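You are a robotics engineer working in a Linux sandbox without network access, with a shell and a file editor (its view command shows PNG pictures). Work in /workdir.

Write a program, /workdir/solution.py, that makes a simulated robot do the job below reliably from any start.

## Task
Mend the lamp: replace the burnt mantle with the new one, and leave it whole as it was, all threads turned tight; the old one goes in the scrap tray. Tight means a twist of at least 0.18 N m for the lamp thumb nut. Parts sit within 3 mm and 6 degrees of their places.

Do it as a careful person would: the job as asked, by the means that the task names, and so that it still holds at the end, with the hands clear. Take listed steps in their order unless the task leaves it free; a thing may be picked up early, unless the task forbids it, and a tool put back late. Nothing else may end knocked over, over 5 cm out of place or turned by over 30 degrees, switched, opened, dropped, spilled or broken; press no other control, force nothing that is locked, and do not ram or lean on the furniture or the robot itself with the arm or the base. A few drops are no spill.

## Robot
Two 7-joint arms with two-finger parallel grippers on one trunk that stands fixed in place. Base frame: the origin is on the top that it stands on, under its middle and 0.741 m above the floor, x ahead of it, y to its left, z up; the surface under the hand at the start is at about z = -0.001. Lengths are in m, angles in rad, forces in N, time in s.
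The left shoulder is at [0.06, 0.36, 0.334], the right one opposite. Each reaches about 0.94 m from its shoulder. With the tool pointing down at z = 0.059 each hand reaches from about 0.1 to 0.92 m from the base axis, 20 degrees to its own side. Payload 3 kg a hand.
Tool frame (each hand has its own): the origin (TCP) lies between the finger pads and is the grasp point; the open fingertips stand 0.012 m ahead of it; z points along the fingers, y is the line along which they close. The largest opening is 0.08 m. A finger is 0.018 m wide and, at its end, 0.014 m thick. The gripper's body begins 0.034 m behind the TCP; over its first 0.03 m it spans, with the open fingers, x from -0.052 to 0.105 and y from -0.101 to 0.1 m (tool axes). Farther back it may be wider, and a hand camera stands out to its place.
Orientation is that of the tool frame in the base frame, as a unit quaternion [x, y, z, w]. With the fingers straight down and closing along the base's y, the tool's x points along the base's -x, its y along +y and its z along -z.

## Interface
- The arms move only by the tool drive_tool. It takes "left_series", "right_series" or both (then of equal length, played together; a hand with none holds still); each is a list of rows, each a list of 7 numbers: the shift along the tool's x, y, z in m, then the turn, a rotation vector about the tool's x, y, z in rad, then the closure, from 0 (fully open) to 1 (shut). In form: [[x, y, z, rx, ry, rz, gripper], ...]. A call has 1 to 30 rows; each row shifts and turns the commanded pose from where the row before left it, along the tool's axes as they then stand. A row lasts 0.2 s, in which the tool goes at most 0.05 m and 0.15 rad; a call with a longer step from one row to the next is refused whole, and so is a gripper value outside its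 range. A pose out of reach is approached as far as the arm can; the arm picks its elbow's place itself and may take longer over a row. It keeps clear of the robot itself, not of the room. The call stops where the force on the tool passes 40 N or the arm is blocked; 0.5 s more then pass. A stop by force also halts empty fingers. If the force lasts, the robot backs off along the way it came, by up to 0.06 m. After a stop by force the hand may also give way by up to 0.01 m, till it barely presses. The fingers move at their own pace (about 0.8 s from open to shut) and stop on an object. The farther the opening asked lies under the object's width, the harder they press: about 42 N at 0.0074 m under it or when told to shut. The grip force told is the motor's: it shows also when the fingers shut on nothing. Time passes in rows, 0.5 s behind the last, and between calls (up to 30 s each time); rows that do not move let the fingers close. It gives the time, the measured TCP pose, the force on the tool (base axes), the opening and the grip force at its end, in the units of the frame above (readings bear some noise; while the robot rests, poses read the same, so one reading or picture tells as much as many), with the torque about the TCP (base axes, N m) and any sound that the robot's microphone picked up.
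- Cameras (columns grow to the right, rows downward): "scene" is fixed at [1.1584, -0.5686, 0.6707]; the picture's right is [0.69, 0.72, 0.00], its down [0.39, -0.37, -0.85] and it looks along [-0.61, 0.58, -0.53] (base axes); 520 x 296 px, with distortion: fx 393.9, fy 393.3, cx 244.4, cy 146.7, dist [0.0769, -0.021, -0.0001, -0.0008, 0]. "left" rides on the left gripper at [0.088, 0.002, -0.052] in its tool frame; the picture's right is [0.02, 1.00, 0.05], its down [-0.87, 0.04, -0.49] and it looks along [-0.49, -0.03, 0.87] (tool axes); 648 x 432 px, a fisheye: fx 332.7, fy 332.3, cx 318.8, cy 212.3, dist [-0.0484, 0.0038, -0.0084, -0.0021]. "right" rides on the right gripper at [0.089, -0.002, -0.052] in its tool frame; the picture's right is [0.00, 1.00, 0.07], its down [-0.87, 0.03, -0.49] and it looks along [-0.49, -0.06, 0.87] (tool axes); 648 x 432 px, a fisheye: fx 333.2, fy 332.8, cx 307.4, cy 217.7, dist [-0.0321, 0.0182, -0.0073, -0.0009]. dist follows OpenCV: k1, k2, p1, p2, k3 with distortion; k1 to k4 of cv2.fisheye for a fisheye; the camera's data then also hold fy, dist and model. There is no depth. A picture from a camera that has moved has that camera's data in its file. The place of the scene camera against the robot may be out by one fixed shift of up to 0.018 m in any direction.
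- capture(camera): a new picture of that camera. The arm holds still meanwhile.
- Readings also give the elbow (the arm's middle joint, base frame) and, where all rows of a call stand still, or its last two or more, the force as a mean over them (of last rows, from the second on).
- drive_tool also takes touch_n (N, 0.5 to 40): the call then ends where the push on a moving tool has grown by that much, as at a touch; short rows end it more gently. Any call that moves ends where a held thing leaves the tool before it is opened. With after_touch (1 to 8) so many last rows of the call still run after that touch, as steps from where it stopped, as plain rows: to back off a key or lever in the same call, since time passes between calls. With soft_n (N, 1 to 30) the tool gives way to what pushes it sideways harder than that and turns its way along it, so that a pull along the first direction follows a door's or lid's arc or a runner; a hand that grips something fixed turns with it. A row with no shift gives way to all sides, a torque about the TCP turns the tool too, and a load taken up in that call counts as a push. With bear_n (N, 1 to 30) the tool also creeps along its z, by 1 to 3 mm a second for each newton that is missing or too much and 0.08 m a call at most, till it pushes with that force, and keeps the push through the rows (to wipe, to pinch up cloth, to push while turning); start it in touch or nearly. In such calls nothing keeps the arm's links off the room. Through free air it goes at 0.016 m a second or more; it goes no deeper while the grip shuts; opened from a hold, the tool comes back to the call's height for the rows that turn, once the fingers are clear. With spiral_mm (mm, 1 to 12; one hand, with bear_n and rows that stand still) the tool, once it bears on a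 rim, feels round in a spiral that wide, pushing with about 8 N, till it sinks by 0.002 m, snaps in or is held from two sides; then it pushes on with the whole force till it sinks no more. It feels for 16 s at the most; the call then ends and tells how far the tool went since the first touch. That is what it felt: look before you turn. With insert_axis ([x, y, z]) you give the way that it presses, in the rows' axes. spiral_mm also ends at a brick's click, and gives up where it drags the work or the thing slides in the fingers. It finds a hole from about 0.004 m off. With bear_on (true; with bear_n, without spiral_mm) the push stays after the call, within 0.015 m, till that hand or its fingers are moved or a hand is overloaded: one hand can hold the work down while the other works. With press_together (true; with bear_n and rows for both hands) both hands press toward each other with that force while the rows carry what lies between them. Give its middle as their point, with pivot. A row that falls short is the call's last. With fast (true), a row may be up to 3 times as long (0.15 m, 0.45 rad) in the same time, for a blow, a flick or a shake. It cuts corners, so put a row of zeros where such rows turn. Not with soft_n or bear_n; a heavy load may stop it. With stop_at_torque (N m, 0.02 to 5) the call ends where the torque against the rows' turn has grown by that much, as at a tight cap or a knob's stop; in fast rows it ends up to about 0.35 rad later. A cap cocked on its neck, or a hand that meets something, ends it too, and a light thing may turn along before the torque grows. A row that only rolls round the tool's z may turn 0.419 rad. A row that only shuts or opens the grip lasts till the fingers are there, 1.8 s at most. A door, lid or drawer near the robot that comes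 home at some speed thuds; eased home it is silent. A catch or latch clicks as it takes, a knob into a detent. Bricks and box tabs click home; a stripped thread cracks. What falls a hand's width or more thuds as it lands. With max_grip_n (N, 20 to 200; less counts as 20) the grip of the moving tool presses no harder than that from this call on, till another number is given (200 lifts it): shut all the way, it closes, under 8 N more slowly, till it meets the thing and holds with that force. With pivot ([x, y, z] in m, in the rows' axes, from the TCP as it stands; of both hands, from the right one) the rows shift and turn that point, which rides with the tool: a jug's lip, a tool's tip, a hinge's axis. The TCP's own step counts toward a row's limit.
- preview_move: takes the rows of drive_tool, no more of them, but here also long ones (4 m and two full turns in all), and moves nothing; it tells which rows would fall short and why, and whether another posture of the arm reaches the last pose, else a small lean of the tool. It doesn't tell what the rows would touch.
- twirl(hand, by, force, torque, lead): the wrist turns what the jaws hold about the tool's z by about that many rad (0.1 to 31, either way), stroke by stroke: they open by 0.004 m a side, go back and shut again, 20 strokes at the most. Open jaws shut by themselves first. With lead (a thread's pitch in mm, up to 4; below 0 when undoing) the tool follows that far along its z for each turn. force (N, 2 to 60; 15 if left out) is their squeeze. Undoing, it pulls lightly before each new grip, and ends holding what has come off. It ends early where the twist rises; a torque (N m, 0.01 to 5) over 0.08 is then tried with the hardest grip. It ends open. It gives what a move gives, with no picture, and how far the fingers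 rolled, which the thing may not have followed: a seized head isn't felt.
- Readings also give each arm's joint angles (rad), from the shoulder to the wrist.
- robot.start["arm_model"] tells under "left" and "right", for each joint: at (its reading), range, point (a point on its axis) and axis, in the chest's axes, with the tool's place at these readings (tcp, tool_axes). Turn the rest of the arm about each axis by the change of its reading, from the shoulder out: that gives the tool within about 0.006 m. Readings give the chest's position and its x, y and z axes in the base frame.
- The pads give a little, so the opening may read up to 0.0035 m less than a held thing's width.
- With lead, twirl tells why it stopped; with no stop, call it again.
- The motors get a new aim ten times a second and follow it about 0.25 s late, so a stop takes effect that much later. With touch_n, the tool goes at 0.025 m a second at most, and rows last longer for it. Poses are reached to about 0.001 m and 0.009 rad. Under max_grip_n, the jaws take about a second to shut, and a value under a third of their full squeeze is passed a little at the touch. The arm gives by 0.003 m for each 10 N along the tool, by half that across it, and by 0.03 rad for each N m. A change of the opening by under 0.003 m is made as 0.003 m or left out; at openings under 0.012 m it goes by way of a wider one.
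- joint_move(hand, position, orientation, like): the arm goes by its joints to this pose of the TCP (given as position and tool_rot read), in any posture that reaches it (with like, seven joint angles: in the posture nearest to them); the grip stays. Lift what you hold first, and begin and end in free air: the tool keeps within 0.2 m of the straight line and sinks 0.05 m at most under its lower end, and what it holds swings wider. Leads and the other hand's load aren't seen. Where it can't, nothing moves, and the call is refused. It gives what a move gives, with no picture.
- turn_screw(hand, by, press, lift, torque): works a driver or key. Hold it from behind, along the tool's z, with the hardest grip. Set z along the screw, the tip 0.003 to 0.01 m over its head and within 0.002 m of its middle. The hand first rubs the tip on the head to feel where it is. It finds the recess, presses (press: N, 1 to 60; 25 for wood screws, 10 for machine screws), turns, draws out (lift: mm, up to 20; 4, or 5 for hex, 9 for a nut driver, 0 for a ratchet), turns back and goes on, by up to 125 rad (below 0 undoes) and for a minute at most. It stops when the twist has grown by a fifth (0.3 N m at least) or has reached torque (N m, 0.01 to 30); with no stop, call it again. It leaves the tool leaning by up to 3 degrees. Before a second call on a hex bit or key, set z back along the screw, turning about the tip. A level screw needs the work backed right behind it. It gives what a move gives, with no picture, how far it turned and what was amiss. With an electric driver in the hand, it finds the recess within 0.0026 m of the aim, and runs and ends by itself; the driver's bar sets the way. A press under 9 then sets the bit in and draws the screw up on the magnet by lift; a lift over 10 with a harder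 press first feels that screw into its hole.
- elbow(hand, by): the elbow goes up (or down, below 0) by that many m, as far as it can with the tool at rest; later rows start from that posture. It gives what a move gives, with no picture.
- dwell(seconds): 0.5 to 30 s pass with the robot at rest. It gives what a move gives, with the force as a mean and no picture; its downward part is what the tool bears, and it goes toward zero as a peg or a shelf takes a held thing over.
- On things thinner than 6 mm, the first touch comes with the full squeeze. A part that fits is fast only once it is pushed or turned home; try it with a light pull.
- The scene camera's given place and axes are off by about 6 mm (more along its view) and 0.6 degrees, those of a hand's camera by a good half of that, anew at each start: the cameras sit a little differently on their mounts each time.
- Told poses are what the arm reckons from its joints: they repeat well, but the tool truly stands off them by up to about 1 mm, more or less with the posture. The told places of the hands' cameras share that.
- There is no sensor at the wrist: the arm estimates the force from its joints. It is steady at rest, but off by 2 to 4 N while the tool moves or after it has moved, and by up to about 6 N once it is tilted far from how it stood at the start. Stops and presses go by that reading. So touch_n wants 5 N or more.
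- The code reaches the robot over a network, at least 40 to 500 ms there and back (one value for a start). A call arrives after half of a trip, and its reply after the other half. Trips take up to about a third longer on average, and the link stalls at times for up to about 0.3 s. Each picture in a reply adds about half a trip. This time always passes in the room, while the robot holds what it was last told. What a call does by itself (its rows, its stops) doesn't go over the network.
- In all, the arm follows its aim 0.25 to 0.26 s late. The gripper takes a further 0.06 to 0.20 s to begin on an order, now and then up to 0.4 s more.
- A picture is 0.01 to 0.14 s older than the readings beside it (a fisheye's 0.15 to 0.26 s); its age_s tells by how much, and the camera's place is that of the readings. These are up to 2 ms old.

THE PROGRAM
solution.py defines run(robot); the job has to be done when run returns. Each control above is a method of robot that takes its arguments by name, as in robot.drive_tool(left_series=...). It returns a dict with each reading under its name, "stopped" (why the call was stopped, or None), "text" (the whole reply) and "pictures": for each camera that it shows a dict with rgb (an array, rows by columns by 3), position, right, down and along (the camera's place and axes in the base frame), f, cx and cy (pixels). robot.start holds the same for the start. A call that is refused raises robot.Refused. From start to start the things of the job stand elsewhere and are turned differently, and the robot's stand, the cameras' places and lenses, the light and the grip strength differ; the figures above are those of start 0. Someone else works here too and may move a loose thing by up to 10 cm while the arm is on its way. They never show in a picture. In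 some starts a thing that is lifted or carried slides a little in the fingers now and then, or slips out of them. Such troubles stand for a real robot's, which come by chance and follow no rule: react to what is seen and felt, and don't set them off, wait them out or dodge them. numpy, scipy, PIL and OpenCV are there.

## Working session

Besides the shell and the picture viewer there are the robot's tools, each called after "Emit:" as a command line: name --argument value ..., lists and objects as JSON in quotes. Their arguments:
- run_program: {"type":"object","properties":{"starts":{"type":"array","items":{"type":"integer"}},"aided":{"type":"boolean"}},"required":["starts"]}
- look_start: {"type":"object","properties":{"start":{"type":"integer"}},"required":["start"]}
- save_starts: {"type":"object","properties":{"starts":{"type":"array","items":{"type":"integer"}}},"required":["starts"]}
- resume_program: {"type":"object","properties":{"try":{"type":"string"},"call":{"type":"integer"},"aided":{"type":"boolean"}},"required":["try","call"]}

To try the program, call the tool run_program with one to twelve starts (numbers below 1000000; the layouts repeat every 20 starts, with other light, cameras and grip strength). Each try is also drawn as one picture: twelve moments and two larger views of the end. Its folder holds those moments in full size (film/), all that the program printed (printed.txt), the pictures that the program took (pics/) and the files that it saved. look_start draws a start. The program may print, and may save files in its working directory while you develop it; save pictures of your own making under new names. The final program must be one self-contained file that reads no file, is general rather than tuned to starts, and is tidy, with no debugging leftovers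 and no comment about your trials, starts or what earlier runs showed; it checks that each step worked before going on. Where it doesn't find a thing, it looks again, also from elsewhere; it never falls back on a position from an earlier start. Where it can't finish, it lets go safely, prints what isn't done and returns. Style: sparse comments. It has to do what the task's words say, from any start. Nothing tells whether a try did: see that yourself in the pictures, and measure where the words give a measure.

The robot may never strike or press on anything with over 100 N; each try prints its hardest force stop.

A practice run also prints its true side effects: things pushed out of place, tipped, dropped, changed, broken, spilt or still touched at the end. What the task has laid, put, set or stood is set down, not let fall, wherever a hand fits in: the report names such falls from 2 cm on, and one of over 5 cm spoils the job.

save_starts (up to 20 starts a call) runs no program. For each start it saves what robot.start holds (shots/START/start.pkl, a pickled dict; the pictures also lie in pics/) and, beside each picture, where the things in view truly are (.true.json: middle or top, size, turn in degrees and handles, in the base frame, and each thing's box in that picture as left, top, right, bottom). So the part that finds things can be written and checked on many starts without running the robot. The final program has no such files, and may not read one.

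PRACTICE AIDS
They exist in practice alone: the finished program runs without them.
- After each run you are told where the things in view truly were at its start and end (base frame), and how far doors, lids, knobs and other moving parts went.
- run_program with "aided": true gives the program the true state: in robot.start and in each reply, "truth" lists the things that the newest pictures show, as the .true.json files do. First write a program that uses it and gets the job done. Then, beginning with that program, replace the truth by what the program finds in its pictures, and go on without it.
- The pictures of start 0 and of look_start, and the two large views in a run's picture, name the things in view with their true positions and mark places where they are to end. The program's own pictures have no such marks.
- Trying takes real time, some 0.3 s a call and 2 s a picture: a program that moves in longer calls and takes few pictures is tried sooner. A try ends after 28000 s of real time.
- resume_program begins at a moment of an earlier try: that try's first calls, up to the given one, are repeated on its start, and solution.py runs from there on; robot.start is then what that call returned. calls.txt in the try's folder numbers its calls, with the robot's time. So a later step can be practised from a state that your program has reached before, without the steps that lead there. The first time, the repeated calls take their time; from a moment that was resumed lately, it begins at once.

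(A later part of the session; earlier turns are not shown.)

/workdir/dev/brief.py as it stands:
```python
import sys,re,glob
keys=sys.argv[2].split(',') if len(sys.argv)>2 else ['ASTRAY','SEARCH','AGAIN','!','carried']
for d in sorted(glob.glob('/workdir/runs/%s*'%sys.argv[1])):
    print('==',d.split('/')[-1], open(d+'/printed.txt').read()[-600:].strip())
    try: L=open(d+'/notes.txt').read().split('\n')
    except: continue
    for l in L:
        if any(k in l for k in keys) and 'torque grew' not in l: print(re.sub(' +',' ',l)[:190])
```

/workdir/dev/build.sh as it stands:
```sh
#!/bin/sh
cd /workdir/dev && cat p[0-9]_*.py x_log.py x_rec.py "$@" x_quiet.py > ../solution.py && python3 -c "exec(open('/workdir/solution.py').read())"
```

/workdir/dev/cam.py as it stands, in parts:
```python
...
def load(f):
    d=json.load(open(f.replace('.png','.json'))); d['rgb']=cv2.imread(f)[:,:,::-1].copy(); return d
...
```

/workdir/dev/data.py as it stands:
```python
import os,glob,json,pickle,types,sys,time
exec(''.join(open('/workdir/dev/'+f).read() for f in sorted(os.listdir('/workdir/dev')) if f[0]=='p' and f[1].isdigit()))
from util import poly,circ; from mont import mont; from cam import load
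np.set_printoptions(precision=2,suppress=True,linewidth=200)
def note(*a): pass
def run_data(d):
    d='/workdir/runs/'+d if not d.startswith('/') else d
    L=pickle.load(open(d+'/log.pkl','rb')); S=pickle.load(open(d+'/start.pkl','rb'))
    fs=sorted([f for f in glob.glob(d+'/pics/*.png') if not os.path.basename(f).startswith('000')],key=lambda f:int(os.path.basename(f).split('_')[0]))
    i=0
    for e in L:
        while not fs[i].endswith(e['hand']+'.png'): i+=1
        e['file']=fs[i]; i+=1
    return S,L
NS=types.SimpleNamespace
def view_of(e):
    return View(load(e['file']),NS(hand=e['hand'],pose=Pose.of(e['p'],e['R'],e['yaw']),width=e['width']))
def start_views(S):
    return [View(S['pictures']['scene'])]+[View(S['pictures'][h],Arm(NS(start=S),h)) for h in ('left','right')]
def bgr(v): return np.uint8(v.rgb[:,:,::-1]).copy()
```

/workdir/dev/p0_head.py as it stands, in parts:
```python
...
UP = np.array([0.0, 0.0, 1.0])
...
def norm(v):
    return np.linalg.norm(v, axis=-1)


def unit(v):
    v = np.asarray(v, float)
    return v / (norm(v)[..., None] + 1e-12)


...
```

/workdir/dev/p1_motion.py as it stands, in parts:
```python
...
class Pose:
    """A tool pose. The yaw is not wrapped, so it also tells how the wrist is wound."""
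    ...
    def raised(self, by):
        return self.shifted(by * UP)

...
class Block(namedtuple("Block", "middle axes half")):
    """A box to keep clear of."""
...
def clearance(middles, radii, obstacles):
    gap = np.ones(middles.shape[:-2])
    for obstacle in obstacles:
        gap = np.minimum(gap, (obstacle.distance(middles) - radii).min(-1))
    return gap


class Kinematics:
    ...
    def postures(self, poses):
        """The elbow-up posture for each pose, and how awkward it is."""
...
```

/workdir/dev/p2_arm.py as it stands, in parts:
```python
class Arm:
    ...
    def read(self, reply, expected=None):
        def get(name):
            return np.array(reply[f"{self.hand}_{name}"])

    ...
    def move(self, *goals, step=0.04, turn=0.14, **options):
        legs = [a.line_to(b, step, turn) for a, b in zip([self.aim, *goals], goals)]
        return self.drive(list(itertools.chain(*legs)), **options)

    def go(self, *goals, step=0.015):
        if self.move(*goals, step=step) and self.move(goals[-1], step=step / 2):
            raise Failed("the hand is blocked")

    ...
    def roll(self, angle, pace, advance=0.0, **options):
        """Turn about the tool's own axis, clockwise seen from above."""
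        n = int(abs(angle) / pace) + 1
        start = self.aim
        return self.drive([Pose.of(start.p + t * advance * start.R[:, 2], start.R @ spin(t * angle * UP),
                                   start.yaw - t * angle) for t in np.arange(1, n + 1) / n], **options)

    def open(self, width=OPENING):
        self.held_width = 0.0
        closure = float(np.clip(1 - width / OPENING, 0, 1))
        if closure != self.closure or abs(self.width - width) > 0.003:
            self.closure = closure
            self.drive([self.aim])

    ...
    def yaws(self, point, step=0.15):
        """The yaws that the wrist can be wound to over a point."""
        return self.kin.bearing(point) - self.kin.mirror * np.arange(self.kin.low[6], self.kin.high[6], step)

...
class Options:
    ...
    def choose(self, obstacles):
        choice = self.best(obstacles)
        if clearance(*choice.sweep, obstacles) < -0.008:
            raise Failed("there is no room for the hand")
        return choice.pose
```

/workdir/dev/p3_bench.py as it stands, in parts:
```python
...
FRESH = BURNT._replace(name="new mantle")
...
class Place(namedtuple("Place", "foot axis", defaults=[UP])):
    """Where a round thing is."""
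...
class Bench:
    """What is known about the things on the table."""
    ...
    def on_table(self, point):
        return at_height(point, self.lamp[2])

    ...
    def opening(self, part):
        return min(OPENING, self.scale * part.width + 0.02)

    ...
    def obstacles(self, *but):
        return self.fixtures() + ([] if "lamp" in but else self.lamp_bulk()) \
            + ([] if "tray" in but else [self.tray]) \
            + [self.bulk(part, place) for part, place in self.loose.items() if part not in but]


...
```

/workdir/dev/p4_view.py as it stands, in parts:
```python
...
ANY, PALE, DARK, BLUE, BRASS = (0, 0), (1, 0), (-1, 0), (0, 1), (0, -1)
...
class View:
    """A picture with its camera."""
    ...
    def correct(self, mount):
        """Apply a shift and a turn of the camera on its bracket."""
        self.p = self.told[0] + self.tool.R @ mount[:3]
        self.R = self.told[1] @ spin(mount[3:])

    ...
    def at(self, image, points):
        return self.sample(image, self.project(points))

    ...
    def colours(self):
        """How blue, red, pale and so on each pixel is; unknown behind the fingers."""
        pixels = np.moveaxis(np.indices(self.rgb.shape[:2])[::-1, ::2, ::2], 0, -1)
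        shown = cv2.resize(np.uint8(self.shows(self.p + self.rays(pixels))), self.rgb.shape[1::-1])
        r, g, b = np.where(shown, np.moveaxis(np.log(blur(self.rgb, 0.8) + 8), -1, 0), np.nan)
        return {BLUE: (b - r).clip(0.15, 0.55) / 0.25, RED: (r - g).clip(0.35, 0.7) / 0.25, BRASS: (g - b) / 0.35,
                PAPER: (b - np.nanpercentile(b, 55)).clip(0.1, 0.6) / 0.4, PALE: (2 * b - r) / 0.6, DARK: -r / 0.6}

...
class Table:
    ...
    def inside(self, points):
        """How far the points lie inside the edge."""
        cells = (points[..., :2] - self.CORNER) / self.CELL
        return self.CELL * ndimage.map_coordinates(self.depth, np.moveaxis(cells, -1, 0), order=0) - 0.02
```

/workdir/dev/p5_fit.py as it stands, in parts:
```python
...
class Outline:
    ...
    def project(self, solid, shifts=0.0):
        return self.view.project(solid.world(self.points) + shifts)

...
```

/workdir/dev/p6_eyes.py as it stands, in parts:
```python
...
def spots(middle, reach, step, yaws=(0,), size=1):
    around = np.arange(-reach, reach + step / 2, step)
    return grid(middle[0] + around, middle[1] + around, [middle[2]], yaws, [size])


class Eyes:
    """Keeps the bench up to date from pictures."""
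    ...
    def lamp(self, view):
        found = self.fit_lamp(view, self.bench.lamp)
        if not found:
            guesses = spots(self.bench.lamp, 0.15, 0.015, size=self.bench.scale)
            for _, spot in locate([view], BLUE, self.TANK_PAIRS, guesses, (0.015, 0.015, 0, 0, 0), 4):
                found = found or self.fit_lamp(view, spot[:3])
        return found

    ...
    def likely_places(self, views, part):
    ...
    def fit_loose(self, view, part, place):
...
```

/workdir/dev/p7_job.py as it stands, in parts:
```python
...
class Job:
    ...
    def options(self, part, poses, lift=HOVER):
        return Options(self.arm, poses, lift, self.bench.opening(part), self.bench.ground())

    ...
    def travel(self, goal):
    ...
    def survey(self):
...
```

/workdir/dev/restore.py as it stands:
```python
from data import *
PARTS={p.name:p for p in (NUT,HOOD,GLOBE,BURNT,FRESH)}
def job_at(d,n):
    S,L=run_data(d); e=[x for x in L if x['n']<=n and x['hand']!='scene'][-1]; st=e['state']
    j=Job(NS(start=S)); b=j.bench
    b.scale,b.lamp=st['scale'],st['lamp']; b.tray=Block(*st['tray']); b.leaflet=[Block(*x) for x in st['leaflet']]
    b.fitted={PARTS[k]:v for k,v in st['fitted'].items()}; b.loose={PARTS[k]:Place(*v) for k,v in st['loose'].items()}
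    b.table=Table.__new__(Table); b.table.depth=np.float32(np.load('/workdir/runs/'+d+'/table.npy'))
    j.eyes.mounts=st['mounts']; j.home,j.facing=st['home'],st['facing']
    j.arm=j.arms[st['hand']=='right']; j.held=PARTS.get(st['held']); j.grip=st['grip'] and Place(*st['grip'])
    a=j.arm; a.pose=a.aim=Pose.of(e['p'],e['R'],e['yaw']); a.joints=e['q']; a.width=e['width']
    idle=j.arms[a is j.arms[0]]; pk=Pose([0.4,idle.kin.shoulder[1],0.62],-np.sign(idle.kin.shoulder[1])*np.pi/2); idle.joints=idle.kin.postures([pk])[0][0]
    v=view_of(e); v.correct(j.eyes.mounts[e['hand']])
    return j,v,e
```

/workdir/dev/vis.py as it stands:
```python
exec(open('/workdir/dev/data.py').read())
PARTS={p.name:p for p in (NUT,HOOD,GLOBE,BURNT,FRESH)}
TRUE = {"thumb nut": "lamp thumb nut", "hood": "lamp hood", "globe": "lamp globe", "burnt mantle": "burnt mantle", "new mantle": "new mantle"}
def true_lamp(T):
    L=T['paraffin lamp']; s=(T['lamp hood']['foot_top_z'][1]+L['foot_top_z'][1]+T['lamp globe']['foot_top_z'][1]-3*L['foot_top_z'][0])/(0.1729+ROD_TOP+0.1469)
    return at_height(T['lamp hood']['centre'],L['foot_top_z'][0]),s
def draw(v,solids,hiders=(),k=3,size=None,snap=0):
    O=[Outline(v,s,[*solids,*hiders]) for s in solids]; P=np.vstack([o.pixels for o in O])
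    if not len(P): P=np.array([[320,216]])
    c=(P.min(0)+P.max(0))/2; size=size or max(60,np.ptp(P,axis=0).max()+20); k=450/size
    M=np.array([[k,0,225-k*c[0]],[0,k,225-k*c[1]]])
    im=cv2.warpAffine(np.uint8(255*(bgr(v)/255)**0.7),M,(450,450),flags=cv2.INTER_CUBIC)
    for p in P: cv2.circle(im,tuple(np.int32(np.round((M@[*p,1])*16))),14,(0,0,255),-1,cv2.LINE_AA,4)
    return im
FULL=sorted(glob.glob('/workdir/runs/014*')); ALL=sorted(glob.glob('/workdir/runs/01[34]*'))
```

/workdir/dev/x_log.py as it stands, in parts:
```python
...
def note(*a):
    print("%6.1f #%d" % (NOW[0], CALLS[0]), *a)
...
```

```bash
cd /workdir/dev && cat > /tmp/body.py <<'E'
def pre(j, robot):
    a=j.arm; b=j.bench
    a.open(j.bench.opening(FRESH))
    ps=[Pose([x,y,0.06],yaw,1.3) for x,y in ((0.36,0.06),(0.4,-0.35),(0.5,-0.4),(0.35,-0.25)) for yaw in a.yaws(np.array([x,y,0]))]
    g=j.options(FRESH,ps).choose(j.obstacles()); note(g.p,g.yaw,b.table.inside(g.p[None]))
    j.travel(Pose(g.p+.06*UP,g.yaw,0.9))
    for lean in (0.9,1.05,1.2,1.35):
        a.go(Pose(g.p,g.yaw,lean))
        a.move(Pose(g.p*[1,1,0],g.yaw,lean),step=0.002,touch_n=7)
        note(lean,a.pose.p[2]-b.lamp[2],a.force)
        a.go(a.aim.raised(0.03))
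    j.travel(Pose([0.45,-0.05,0.3],0.5))
    for i in range(3):
        a.roll(a.aim.yaw-3.95,0.41); a.move(a.aim.raised(.01),a.aim,step=0.002); note(a.joints)
        if i<2: a.roll(5,0.41); note(a.joints)
    for i in range(2):
        p=a.pose
        r=robot.elbow(hand=a.hand,by=0.3); a.read(r); note(a.joints,a.pose.p-p.p,a.pose.yaw-p.yaw)
    note(a.kin.postures([a.pose]))
E
./py mk_resume.py 019_start219 185 /tmp/body.py
```

```text
state of 185 find
```

Emit:
resume_program --try "019_start219" --call 184

```text
start 219: the program ran to its end; ended at 389 s after 25 calls; force stops 0; side effects: none; picture: runs/023_start219/film.png
truly, at the start (base frame, m): paraffin lamp middle [0.188, 0.129, 0.085], turned -62.0 degrees; new mantle middle [0.067, 0.24, 0.013], turned 2.0 degrees; lamp globe middle [0.184, 0.137, 0.106], turned -62.0 degrees; lamp hood middle [0.184, 0.137, 0.151], turned -62.0 degrees; lamp thumb nut middle [0.184, 0.137, 0.175], turned -73.0 degrees; burnt mantle middle [0.184, 0.137, 0.107], turned -62.0 degrees; scrap top [0.349, -0.1, -0.004], turned -92.0 degrees; leaflet middle [0.572, 0.272, 0.122], turned -104.0 degrees; scrap tray middle [0.349, -0.1, 0.006], turned -92.0 degrees
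truly, at the end (base frame, m): paraffin lamp middle [0.187, 0.018, 0.085], turned -63.0 degrees; new mantle middle [0.067, 0.24, 0.013], turned 2.0 degrees; lamp globe middle [0.312, 0.217, 0.027], turned -86.0 degrees; lamp hood middle [0.512, -0.251, 0.009], turned 162.0 degrees; lamp thumb nut middle [0.538, -0.108, 0.0], turned -148.0 degrees; burnt mantle middle [0.358, -0.102, 0.017], turned -98.0 degrees; scrap top [0.349, -0.1, -0.004], turned -92.0 degrees; scrap tray middle [0.349, -0.1, 0.006], turned -92.0 degrees; leaflet middle [0.572, 0.272, 0.122], turned -104.0 degrees
```

```bash
cd /workdir/dev && cat ../runs/023_start219/printed.txt ../runs/023_start219/notes.txt | cut -c1-220
```

```text
 327.3 #1 [ 0.5  -0.4   0.06] -1.3929198872007424 [0.163]
 327.3 #1 travel [ 0.5  -0.4   0.12] yaw -1.39 [0.  0.9 0. ] gap 0.031 1
 338.1 #4 0.9 0.013672637312019995 [3.2 1.6 0. ]
 346.0 #7 1.05 0.021472637312019996 [3.1 1.1 0.6]
 352.7 #10 1.2 0.031372637312019995 [3.4 0.6 0.9]
 358.8 #13 1.35 0.039872637312019996 [ 1.2  1.7 -0.8]
 359.8 #14 travel [ 0.45 -0.05  0.3 ] yaw 0.50 [0. 0. 0.] gap 0.025 1
 368.1 #17 [ 0.768 -0.112 -0.094  2.285 -0.012  0.967 -3.267]
 371.3 #18 [ 0.461 -0.113  0.208  2.286  0.023  0.965  1.712]
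 377.6 #20 [ 0.75  -0.11  -0.077  2.286 -0.009  0.965 -3.271]
 380.9 #21 [ 0.553 -0.112  0.115  2.286  0.016  0.965  1.716]
 387.1 #23 [ 0.742 -0.112 -0.07   2.286 -0.007  0.965 -3.271]
 388.1 #24 [ 0.742 -0.112 -0.07   2.286 -0.007  0.965 -3.271] [ 0.     -0.0001  0.0001] 0.0
 389.0 #25 [ 0.742 -0.112 -0.07   2.286 -0.007  0.965 -3.271] [0.     0.0001 0.    ] 0.0
 389.0 #25 (array([[ 0.6713, -0.1112, -0.    ,  2.2863,  0.0017,  0.9642, -3.2769]]), array([0.1003]))
 389.0 #25 end, cpu 1
```

```bash
cd /workdir/dev && cat > t10.py <<'E'
from restore import *
import sys
def survey_views(d):
    S,L=run_data(d); es=[e for e in L if e['tag']=='prepare/survey']
    return S,L,View(load(es[0]['file'])),[view_of(e) for e in es[1:]]
if __name__=='__main__':
  ims=[]
  for d in sys.argv[1:]:
    S,L,scene,views=survey_views(d); views=views[:6]
    T={x['name']:x for x in (S['truth']['things'] if isinstance(S['truth'],dict) else S['truth'])}
    for e in L[:7]: T.update(e['T'])
    b=Bench(); E=Eyes(None,b); E.survey(scene,views); b.loose={}
    true=b.on_table(np.array(T['new mantle']['middle'])); print(d,true,b.lamp,b.scale)
    rows=[]
    for pl in E.likely_places(views,FRESH):
        if pl.axis[2]>.9:
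            sc=np.array([E.fit_loose(v,FRESH,pl).score for v in views]); print('  ',pl.foot,'%3d'%(1e3*norm(pl.foot-true)),sc)
    print('  true',np.array([E.fit_loose(v,FRESH,Place(true)).score for v in views]))
    for v in views:
        c=v.project(true+.02*UP); ims.append(cv2.resize(cv2.getRectSubPix(bgr(v),(60,60),tuple(c)),(200,200),interpolation=cv2.INTER_CUBIC))
  cv2.imwrite('/workdir/v/a.png',np.vstack([np.hstack(ims[i:i+6]) for i in range(0,len(ims),6)]))
E
./py t10.py 019_start211 019_start208 018_start201 019_start219
```

```text
Traceback (most recent call last):
  File "/workdir/dev/t10.py", line 13, in <module>
    true=b.on_table(np.array(T['new mantle']['middle'])); print(d,true,b.lamp,b.scale)
                             ~~~~~~~~~~~~~~~^^^^^^^^^^
KeyError: 'middle'
```

View /workdir/v/a.png

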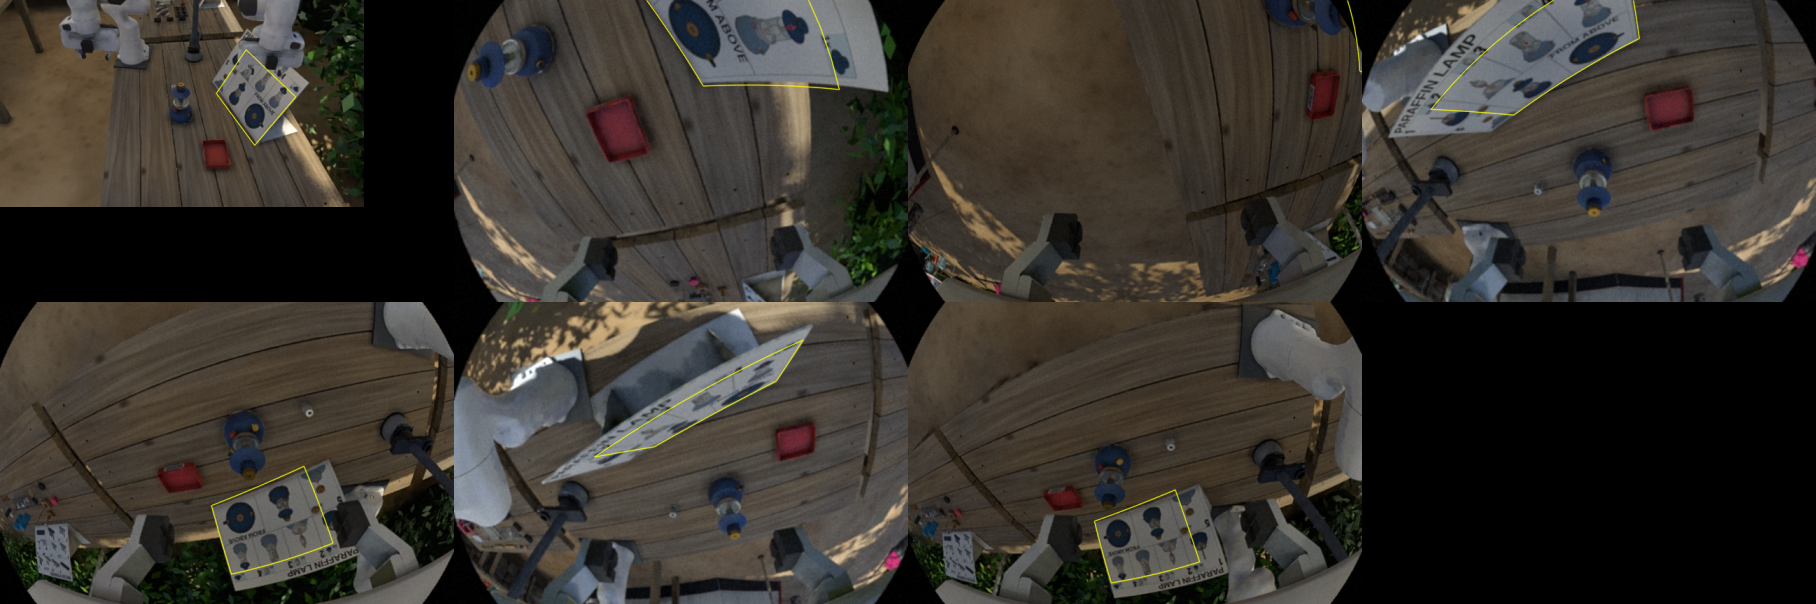

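```bash
cd /workdir/dev && grep -n "middle" vis.py | head -3; python3 -c "
import pickle;L=pickle.load(open('/workdir/runs/019_start211/log.pkl','rb'));print(L[4]['T'].get('new mantle'))"
```

```text
{'name': 'new mantle', 'centre': [0.479, 0.016, 0.021], 'size': [0.029, 0.029, 0.047], 'yaw': -82.0, 'tilt': 0, 'foot_top_z': [-0.003, 0.044]}
```

```bash
cd /workdir/dev && sed -i "s/\['middle'\]/['centre']/" t10.py && ./py t10.py 019_start211 019_start208 018_start201 019_start219
```

```text
019_start211 [ 0.48  0.02 -0.  ] [ 0.49 -0.11 -0.  ] 1.1473869248156898
   [ 0.78  0.09 -0.  ] 311 [0.1  0.11 0.07 0.13 0.03 0.12]
   [ 0.53 -0.05 -0.  ]  83 [0.11 0.44 0.14 0.37 0.15 0.34]
   [ 0.05  0.   -0.  ] 429 [0.   0.   0.11 0.17 0.14 0.23]
   [ 0.72  0.09 -0.  ] 252 [0.13 0.16 0.1  0.2  0.11 0.13]
   [-0.    0.05 -0.  ] 484 [0.   0.   0.11 0.16 0.12 0.12]
   [ 0.61  0.23 -0.  ] 250 [0.06 0.15 0.08 0.17 0.15 0.2 ]
   [ 0.79  0.19 -0.  ] 349 [0.09 0.11 0.09 0.11 0.11 0.09]
   [ 0.54 -0.02 -0.  ]  73 [0.03 0.   0.19 0.3  0.15 0.23]
   [ 0.73  0.16 -0.  ] 287 [0.1  0.11 0.09 0.1  0.09 0.16]
   [ 0.76  0.08 -0.  ] 287 [0.07 0.17 0.07 0.18 0.08 0.17]
  true [0.   0.   0.62 0.   0.52 0.28]
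019_start208 [ 0.55 -0.08 -0.  ] [ 0.44 -0.09 -0.  ] 1.0859101511488964
   [ 0.55 -0.08 -0.  ]   0 [0.5  0.47 0.58 0.55 0.43 0.51]
   [ 0.68 -0.28 -0.  ] 230 [0.14 0.08 0.18 0.11 0.28 0.12]
   [ 0.54 -0.26 -0.  ] 175 [0.11 0.12 0.09 0.11 0.14 0.11]
   [ 0.27  0.03 -0.  ] 302 [0.   0.   0.21 0.06 0.16 0.06]
   [ 0.66 -0.27 -0.  ] 214 [0.15 0.1  0.15 0.11 0.11 0.13]
   [ 0.55 -0.07 -0.  ]  10 [0.5  0.47 0.59 0.55 0.43 0.51]
   [ 0.68 -0.26 -0.  ] 216 [0.19 0.06 0.18 0.11 0.27 0.12]
   [ 0.55 -0.08 -0.  ]   2 [0.5  0.47 0.59 0.55 0.43 0.51]
   [ 0.54 -0.24 -0.  ] 161 [0.11 0.08 0.16 0.11 0.16 0.11]
   [ 0.25 -0.21 -0.  ] 323 [0.   0.   0.2  0.13 0.26 0.08]
  true [0.5  0.47 0.58 0.55 0.43 0.51]
018_start201 [ 0.6  -0.03  0.  ] [ 0.47 -0.05  0.  ] 1.0850426518303782
   [ 0.6  -0.03  0.  ]   0 [0.6  0.49 0.5  0.5  0.45 0.46]
   [ 0.25 -0.01  0.  ] 342 [0.   0.   0.2  0.11 0.17 0.05]
   [ 0.18 -0.09  0.  ] 416 [0.   0.   0.11 0.13 0.09 0.13]
   [-0.    0.05  0.  ] 605 [0.   0.   0.15 0.1  0.13 0.07]
   [ 0.62 -0.25  0.  ] 227 [0.12 0.14 0.16 0.13 0.17 0.11]
   [ 0.63 -0.29  0.  ] 266 [0.12 0.19 0.25 0.13 0.21 0.1 ]
   [ 0.6  -0.02  0.  ]   4 [0.6  0.49 0.5  0.5  0.45 0.46]
   [ 0.64 -0.36  0.  ] 330 [0.12 0.17 0.16 0.18 0.19 0.12]
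   [0.46 0.09 0.  ] 180 [0.09 0.15 0.11 0.25 0.09 0.  ]
   [ 0.13 -0.05  0.  ] 465 [0.   0.   0.15 0.15 0.15 0.14]
  true [0.6  0.49 0.5  0.5  0.45 0.46]
019_start219 [ 0.07  0.24 -0.01] [ 0.19  0.13 -0.01] 1.014386469601761
   [ 0.07  0.24 -0.01]   3 [0.   0.   0.51 0.24 0.55 0.  ]
   [ 0.98 -0.04 -0.01] 957 [0.   0.16 0.22 0.22 0.24 0.15]
   [ 0.83  0.2  -0.01] 760 [0.17 0.26 0.22 0.15 0.23 0.14]
   [ 0.87  0.23 -0.01] 802 [0.13 0.22 0.17 0.12 0.26 0.  ]
   [ 0.36 -0.04 -0.01] 406 [0.17 0.   0.12 0.1  0.08 0.07]
   [ 0.45  0.1  -0.01] 403 [0.17 0.15 0.18 0.1  0.23 0.16]
   [ 0.95 -0.16 -0.01] 972 [0.   0.21 0.2  0.1  0.16 0.19]
   [ 0.34 -0.07 -0.01] 409 [0.12 0.   0.11 0.1  0.17 0.11]
   [ 0.36 -0.07 -0.01] 427 [0.16 0.18 0.22 0.11 0.15 0.1 ]
   [ 0.72  0.02 -0.01] 689 [0.16 0.13 0.15 0.08 0.11 0.09]
  true [0.   0.   0.51 0.23 0.55 0.  ]
```

```bash
cd /workdir/dev && grep -h -E "leaflet" ../runs/01[89]*/notes.txt | cut -c1-90; grep -E "sight|tray|leaflet|part new" ../runs/019_start208/notes.txt | head -18 | cut -c1-100; cat > /tmp/a.py <<'E'
from t10 import *
S,L,scene,views=survey_views('019_start211')
b=Bench(); E=Eyes(None,b); E.survey(scene,views)
ims=[]
for v in [scene]+views:
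    im=bgr(v); B=b.leaflet[0]
    c=B.middle+np.array([[-1,-1,0],[1,-1,0],[1,1,0],[-1,1,0]])*B.half@B.axes.T
    pts=np.vstack([np.linspace(c[i],c[(i+1)%4],10) for i in range(4)])
    cv2.polylines(im,[np.int32(v.project(pts))],True,(0,255,255))
    cv2.circle(im,tuple(np.int32(v.project(np.array([.479,.016,.02])))),18,(0,255,0))
    cv2.circle(im,tuple(np.int32(v.project(np.array([.54,-.055,.012])))),18,(0,0,255))
    ims.append(cv2.resize(im,(486,324)))
ims.append(0*ims[0])
cv2.imwrite('/workdir/v/a.png',np.vstack([np.hstack(ims[:4]),np.hstack(ims[4:])]))
E
./py /tmp/a.py
```

```text
  16.1 #11    leaflet 1.95 [ 0.516   0.2156 -0.0055 -0.014   0.4526]
  13.7 #11    leaflet 1.76 [ 0.445  -0.2426  0.0017  2.9836  0.4014]
  12.7 #11    leaflet 1.59 [ 0.5706 -0.1184 -0.0068  3.1566  0.432 ]
  12.5 #11    leaflet 2.38 [ 0.4976 -0.2804 -0.0056  2.397   0.4326]
  13.2 #11    leaflet 1.94 [ 0.4316  0.2202 -0.0031  0.4706  0.4532]
  12.1 #11    leaflet 2.59 [0.426  0.0864 0.0004 0.4468 0.398 ]
  13.7 #11    leaflet 1.50 [ 0.4516 -0.1876 -0.0075  3.0996  0.4538]
  13.3 #11    leaflet 1.79 [ 0.6488 -0.1898 -0.0012  3.0388  0.435 ]
  13.7 #11    leaflet 0.60 [ 0.4394 -0.3438 -0.0049  3.7078  0.3854]
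  29.8 #15    leaflet 2.08 [ 0.4682 -0.2212 -0.0052  3.0206  0.4468]
  13.2 #11    leaflet 1.90 [ 0.5928 -0.21   -0.0068  2.9588  0.4208]
  16.2 #11    leaflet 2.44 [ 0.4744  0.1498 -0.0057  5.1272  0.4332]
  14.2 #11    leaflet 1.82 [ 0.4186  0.1254 -0.0029  0.2906  0.441 ]
  14.7 #11    leaflet 1.42 [ 0.5174  0.0382 -0.0083 -0.076   0.4438]
  13.0 #11    leaflet 1.73 [ 0.5076  0.165  -0.007   0.092   0.4498]
  13.4 #11    leaflet 1.86 [ 0.4828  0.296  -0.0078  4.4554  0.4138]
  13.7 #11    sight 0.00 [0. 0. 0. 0. 0.]
  13.7 #11    sight 0.36 [-1.0459  2.5884  5.65   14.7439  0.    ]
  13.7 #11    sight 0.41 [-3.961   9.1483  1.2371 35.4549  0.7992]
  13.7 #11    sight 0.45 [-2.2724  1.8091  5.2464 17.117   1.258 ]
  13.7 #11    sight 0.41 [-4.4441  5.1039 -0.4333 21.9672  1.4609]
  13.7 #11    sight 0.42 [-3.6349 -0.3217  4.7081 22.0138  1.4281]
  13.7 #11    leaflet 0.60 [ 0.4394 -0.3438 -0.0049  3.7078  0.3854]
  29.8 #15    sight 0.00 [0. 0. 0. 0. 0.]
  29.8 #15    sight 0.37 [-3.5496  1.0519  4.6671 14.9259  0.    ]
  29.8 #15    sight 0.41 [-3.3847  7.7796  1.9229 33.8823 -0.035 ]
  29.8 #15    sight 0.45 [-2.9975  1.3378  5.3003 17.9733  0.2775]
  29.8 #15    sight 0.41 [-3.8429  3.8251  0.3446 19.7242  0.7029]
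  29.8 #15    sight 0.42 [-4.3864 -0.2642  4.7951 22.7228  0.432 ]
  29.8 #15    sight 0.39 [-3.7872  5.27    1.3158 22.5594  0.3082]
  29.8 #15    sight 0.44 [-0.8697 -0.1441  5.4993 22.7168  0.4639]
  29.8 #15    leaflet 2.08 [ 0.4682 -0.2212 -0.0052  3.0206  0.4468]
  29.8 #15    tray 4.46 [ 0.21   -0.024  -0.0052  2.5662  1.    ]
  29.8 #15    part new mantle 0.55 [ 0.5494 -0.083  -0.0052] [0. 0. 1.]
```

View /workdir/v/a.png

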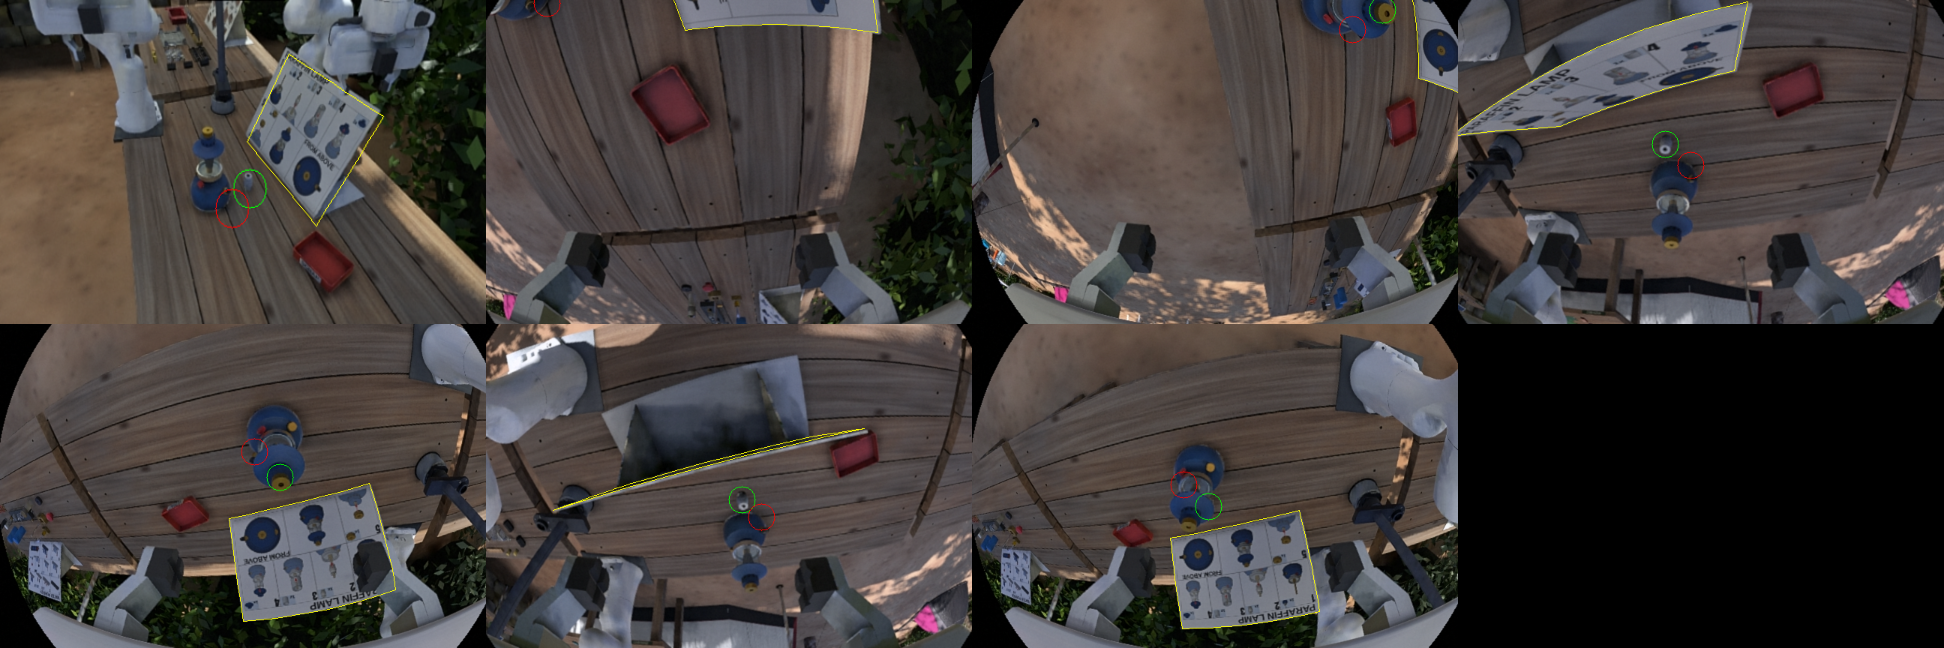

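```bash
cd /workdir/dev && cat > /tmp/a.py <<'E'
from restore import *
out={}
for d in sorted(glob.glob('/workdir/runs/01[3489]_*')):
    S,L=run_data(d)
    T={x['name']:x for x in (S['truth']['things'] if isinstance(S['truth'],dict) else S['truth'])}
    if L[0]['hand']=='scene':
        scene,views=View(load(L[0]['file'])),[view_of(e) for e in L[1:7]]
    else:
        sv=start_views(S); scene=sv[0]; views=sv[1:]+[view_of(e) for e in L[:4]]
    for e in L[:7]: T.update(e['T'])
    b=Bench(); E=Eyes(None,b); E.part=lambda *a:1; m=E.survey(scene,views)
    for v in views: v.__dict__.pop('slopes',None); v.__dict__.pop('colours',None)
    out[d[-12:]]=dict(scale=b.scale,lamp=b.lamp,leaflet=[tuple(x) for x in b.leaflet],tray=b.tray and tuple(b.tray),mounts=E.mounts,T=T)
    print(d[-12:],m,end='; ',flush=True)
pickle.dump(out,open('surveys.pkl','wb'))
E
time ./py /tmp/a.py
```

```text
013_start100 None; 013_start101 None; 013_start102 None; 013_start103 None; 013_start104 None; 013_start105 None; 013_start106 None; 013_start107 None; 013_start108 None; 013_start109 None; 013_start110 None; 013_start119 None; 014_start111 None; 014_start112 None; 014_start113 None; 014_start114 None; 014_start115 None; 014_start116 None; 014_start117 None; 014_start118 None; 014_start120 None; 014_start127 None; 014_start130 None; 014_start139 None; 018_start200 None; 018_start201 None; 018_start202 None; 019_start203 None; 019_start204 None; 019_start205 None; 019_start206 None; 019_start207 None; 019_start208 leaflet; 019_start209 None; 019_start210 None; 019_start211 None; 019_start217 None; 019_start218 None; 019_start219 None; 
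real	6m20.389s
user	6m30.109s
sys	0m10.218s
```

```bash
cd /workdir/dev && cat > t11.py <<'E'
from restore import *
SV=pickle.load(open('surveys.pkl','rb'))
def setup(d):
    S,L=run_data(d); s=SV[d]
    if L[0]['hand']=='scene': scene,views=View(load(L[0]['file'])),[view_of(e) for e in L[1:7]]
    else: sv=start_views(S); scene=sv[0]; views=sv[1:]+[view_of(e) for e in L[:4]]
    b=Bench(); b.scale,b.lamp=s['scale'],s['lamp']; b.leaflet=[Block(*x) for x in s['leaflet']]; b.tray=s['tray'] and Block(*s['tray'])
    E=Eyes(None,b)
    for v in views: v.correct(s['mounts'][v.hand])
    return b,E,scene,views,s['T']
E
cat > /tmp/a.py <<'E'
from t11 import *
for d in SV:
    b,E,scene,views,T=setup(d); true=b.on_table(np.array(T['new mantle']['centre']))
    g=spots(b.on_table(E.MIDDLE),0.5,0.005,size=b.scale)
    g=g[clearance(g[:,None,:3],0,b.obstacles('tray'))>0]
    res=[]
    for pairs in E.FIGURES[FRESH][2]:
        pts=g[:,None,:3]+pairs[:,None]*b.scale
        C=np.array([np.nan_to_num(np.tanh(np.subtract(*v.at(v.colours[PALE],pts)))).mean(1) for v in views])
        hid=[]
        for v in views:
            ray=unit(g[:,:3]+0.03*UP-v.p); balls=b.lamp+np.array([[.02],[.08],[.11],[.14],[.17]])*UP*b.scale
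            hid.append((norm(np.cross(ray[:,None],balls-v.p))<0.045).any(1))
        M=C*~np.array(hid)
        for sc in (C.sum(0),M.sum(0),np.sort(M,0)[-2:].sum(0),M.sum(0)/np.sqrt((M!=0).sum(0)+.5),M.sum(0)/((M!=0).sum(0)+1)):
            sc=sc.copy()
            for r in range(30):
                i=sc.argmax()
                if norm(g[i,:3]-true)<0.013: break
                sc[norm(g[:,:2]-g[i,:2])<0.025]=-9
            res.append(r)
    if max(res[:5])>0: print(d,res[:5],res[5:],flush=True)
E
time ./py /tmp/a.py
```

```text
013_start119 [1, 1, 0, 0, 0] [12, 19, 29, 2, 0]
014_start139 [0, 2, 0, 0, 0] [23, 29, 29, 29, 29]
019_start211 [23, 2, 0, 0, 0] [29, 29, 29, 29, 29]
019_start219 [0, 2, 0, 0, 0] [29, 29, 29, 29, 29]
real	1m1.902s
user	1m0.759s
sys	0m2.626s
```

```bash
cd /workdir/dev && ./py -c "
import pickle,glob,json,collections
SV=pickle.load(open('surveys.pkl','rb'))
print(collections.Counter(s['T']['new mantle'].get('tilt') for s in SV.values()))
c=collections.Counter()
for d in glob.glob('/workdir/shots/*'):
    for f in glob.glob(d+'/pics/*.true.json'):
        t=json.load(open(f)); t=t['things'] if isinstance(t,dict) else t
        m=[x for x in t if x['name']=='new mantle']
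        if m: c[m[0].get('tilt')]+=1; break
print(c)
"; python3 brief.py 019 'short,nudge' | grep -v "short .* 0$" | cut -c1-80 | head -70
```

```text
Counter({0: 39})
Counter({0: 30})
== 019_start203 
== 019_start204 
 286.8 #168 nudge 4.4 mm [2.6 0.4 4.6]
 288.5 #170 nudge 4.4 mm [-2. 1.5 6. ]
 319.2 #192 nudge 45.3 mm [0.8 2.4 6.8]
 325.8 #200 nudge 46.0 mm [2.1 2.9 5.2]
 326.6 #202 short 45.8 1
 337.2 #209 short 0.4 2
== 019_start205 
 298.7 #173 nudge 4.6 mm [0.4 2. 6.8]
== 019_start206 
 274.7 #140 nudge 3.6 mm [2.2 0.4 5.2]
 353.0 #186 nudge 10.0 mm [ 2. -0.4 -1. ]
 428.1 #241 short -1.1 1
== 019_start207 Stopped: there is no clear way for the arm. Not done: taking off
== 019_start208 
 343.8 #191 nudge 93.1 mm [1.3 0.5 3.8]
 346.7 #193 nudge 82.7 mm [2.6 0.3 3.3]
 350.1 #195 nudge 65.3 mm [-0.2 -3. 2.3]
 353.3 #197 nudge 49.9 mm [ 2.5 -1.3 4.4]
 355.4 #199 nudge 47.8 mm [-0.4 -1.9 11.1]
 363.5 #208 nudge 49.0 mm [-3.6 -0.7 12.4]
 364.4 #210 short 48.9 1
 369.2 #214 nudge 49.0 mm [-2.3 -0.3 11.3]
 370.1 #216 short 48.8 2
 375.5 #221 nudge 48.9 mm [2.1 2.3 9.5]
 376.4 #223 short 48.8 3
 381.8 #228 nudge 48.6 mm [ 1.5 0.6 10.8]
 382.7 #230 short 48.8 4
 389.0 #236 nudge 48.9 mm [-2. -1.1 11.5]
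 389.9 #238 short 49.3 5
 401.4 #245 short -0.3 6
== 019_start209 
 298.2 #174 nudge 86.2 mm [-2.8 -0.5 0.7]
 307.5 #177 nudge 16.2 mm [-0.5 -0.9 0.4]
 310.0 #179 nudge 7.2 mm [-4. -1.1 1.3]
== 019_start210 
== 019_start211 
 367.8 #205 nudge 51.7 mm [-0.8 1.2 4.8]
 375.9 #214 nudge 50.8 mm [-2.5 2.9 3.9]
 376.8 #216 short 51.3 1
 381.4 #220 nudge 51.3 mm [-2.4 2.7 4.4]
 382.3 #222 short 51.5 2
 389.3 #229 nudge 48.5 mm [ 0. 1.1 -2.2]
 395.4 #231 short -0.4 3
== 019_start217 
== 019_start218 Stopped: there is no clear way for the arm. Not done: taking off
== 019_start219 Stopped: the arm does not get through. Not done: fitting the new
```

```bash
cd /workdir/runs && for d in 01[89]_*; do echo -n "${d: -3}: "; awk '/STEP taking off the thumb/{f=1} /STEP taking off the hood/{f=0} f&&/ lamp /{l=$0} f&&/hold thumb/{n=split(l,a," "); printf "lastslack %s | ", a[n]}  /STEP fitting the thumb/{g=1} /STEP tight/{g=0} g&&/touch|nudge|short/{printf "%s %s  ",$3,$4} /twist /{printf " T%s%s",$4,$5} /lamp off/{printf " turn %.2f", $NF}' $d/notes.txt; echo; done
```

```text
200:  T-0.70:-0.05lastslack 7.8749] | touch 1.2  short 1.6  touch 4.1  nudge 4.1  short 3.5  touch 0.9  short 2.0  touch 1.6  nudge 1.4  short 0.9   T0.90:0.01 T0.90:0.01 T0.90:0.16 T0.90:0.45 T0.35:0.45 turn 0.14
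201:  T-0.70:-0.05lastslack ] | touch -2.0  short -1.9   T0.90:0.19 T0.90:0.45 T0.35:0.19 T0.90:0.45 T0.35:0.45 turn 0.19
202:  T-0.70:-0.02lastslack 6.3334] | touch -1.4  short -1.3   T0.90:0.09 T0.90:0.45 T0.35:0.45 turn 0.02
203:  T-0.70:-0.00lastslack 8.7023] | touch 0.5  short -0.1   T0.90:0.45 T0.35:0.23 turn 0.13
204:  T-0.70:0.04lastslack 5.6781] | touch -0.5  short -0.7   T0.90:0.01 T0.90:0.06 T0.90:0.38 T0.35:0.26 turn 0.15
205:  T-0.70:-0.02lastslack 7.6063] | touch -1.1  short -1.4   T0.90:0.16 T0.90:0.45 T0.35:0.45 turn 0.01
206:  T-0.70:0.01lastslack 6.3106] | touch 1.3  short 1.6  touch -0.7  short -1.1   T0.90:-0.05 T0.90:0.06 T0.90:0.45 T0.35:0.45 turn 0.06
207:  T-0.70:0.02lastslack 8.6369] | 
208:  T-0.70:0.02lastslack 6.2216] | touch 0.8  short 1.1   T0.90:0.45 T0.35:0.45 turn -0.10
209:  T-0.70:0.02lastslack 6.3052] | touch -2.8  short -2.4   T0.90:0.05 T0.90:0.29 T0.35:0.14 T0.90:0.14 T0.90:0.45 T0.35:0.45 turn 0.25
210:  T-0.70:0.01lastslack 5.3012] | touch -1.2  short -1.5   T0.90:0.07 T0.90:0.10 T0.90:0.45 T0.35:0.26 turn 0.18
211:  turn -0.03 turn 0.09 T-0.70:-0.04lastslack 5.3445] | touch -2.8  short -2.9   T0.90:0.00 T0.90:0.25 T0.35:0.36 turn 0.05 turn 0.22
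217:  turn -0.14 turn -0.02 T-0.70:0.01lastslack 7.0951] | touch 0.7  short 1.3   T0.90:0.45 T0.35:0.35 turn 0.04 turn 0.04
218:  T-0.70:-0.00lastslack 8.8356] | 
219:  turn -0.03 turn -0.01 T-0.70:0.02lastslack 5.9217] | 
```

```bash
cd /workdir/dev && cat > tight.py <<'E'
import pickle,glob,sys,re
for d in sorted(glob.glob('/workdir/runs/%s*'%sys.argv[1])):
    L=pickle.load(open(d+'/log.pkl','rb')); N=open(d+'/notes.txt').read()
    tw=[(int(a),float(b),float(c)) for a,b,c in re.findall(r'#(\d+) +twist (0\.\d+): (\S+)',N)]
    out=[]
    for n,ang,val in tw:
        a=[e for e in L if e['n']<n][-1]['T']; b=[e for e in L if e['n']>n][0]['T']
        dy=lambda k:(b[k]['yaw']-a[k]['yaw']+180)%360-180
        try: out.append('%.2f(nut %d lamp %d)'%(val,dy('paraffin lamp')-dy('lamp thumb nut'),-dy('paraffin lamp')))
        except KeyError: out.append('%.2f(?)'%val)
    print(d[-3:],*out)
E
./py tight.py '01[89]'
```

```text
200 0.01(nut 53 lamp 0) 0.01(nut 50 lamp 0) 0.16(nut 27 lamp 0) 0.45(nut 0 lamp 7) 0.45(nut 0 lamp 2)
201 0.19(nut 53 lamp 0) 0.45(nut 10 lamp -1) 0.19(nut 1 lamp 0) 0.45(nut 0 lamp 7) 0.45(nut 1 lamp -1)
202 0.09(nut 48 lamp 0) 0.45(nut 18 lamp 1) 0.45(nut -1 lamp 1)
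203 0.45(nut 5 lamp 0) 0.23(nut 1 lamp 4)
204 0.01(nut 47 lamp 0) 0.06(nut 29 lamp 2) 0.38(nut 20 lamp 4) 0.26(nut -1 lamp 2)
205 0.16(nut 51 lamp 0) 0.45(nut 15 lamp 3) 0.45(nut 1 lamp 0)
206 -0.05(nut 31 lamp 0) 0.06(nut 38 lamp 1) 0.45(nut 13 lamp 7) 0.45(nut 0 lamp -1)
207
208 0.45(nut 6 lamp 0) 0.45(nut -1 lamp 0)
209 0.05(nut 51 lamp 0) 0.29(nut 51 lamp 0) 0.14(nut 0 lamp 2) 0.14(nut 8 lamp 4) 0.45(nut 0 lamp 0) 0.45(nut 0 lamp 1)
210 0.07(nut 52 lamp 0) 0.10(nut 48 lamp 0) 0.45(nut 14 lamp 1) 0.26(nut 0 lamp 1)
211 0.00(nut 51 lamp 0) 0.25(nut 50 lamp 0) 0.36(nut 1 lamp 0)
217 0.45(nut 7 lamp -2) 0.35(nut -1 lamp 1)
218
219
```

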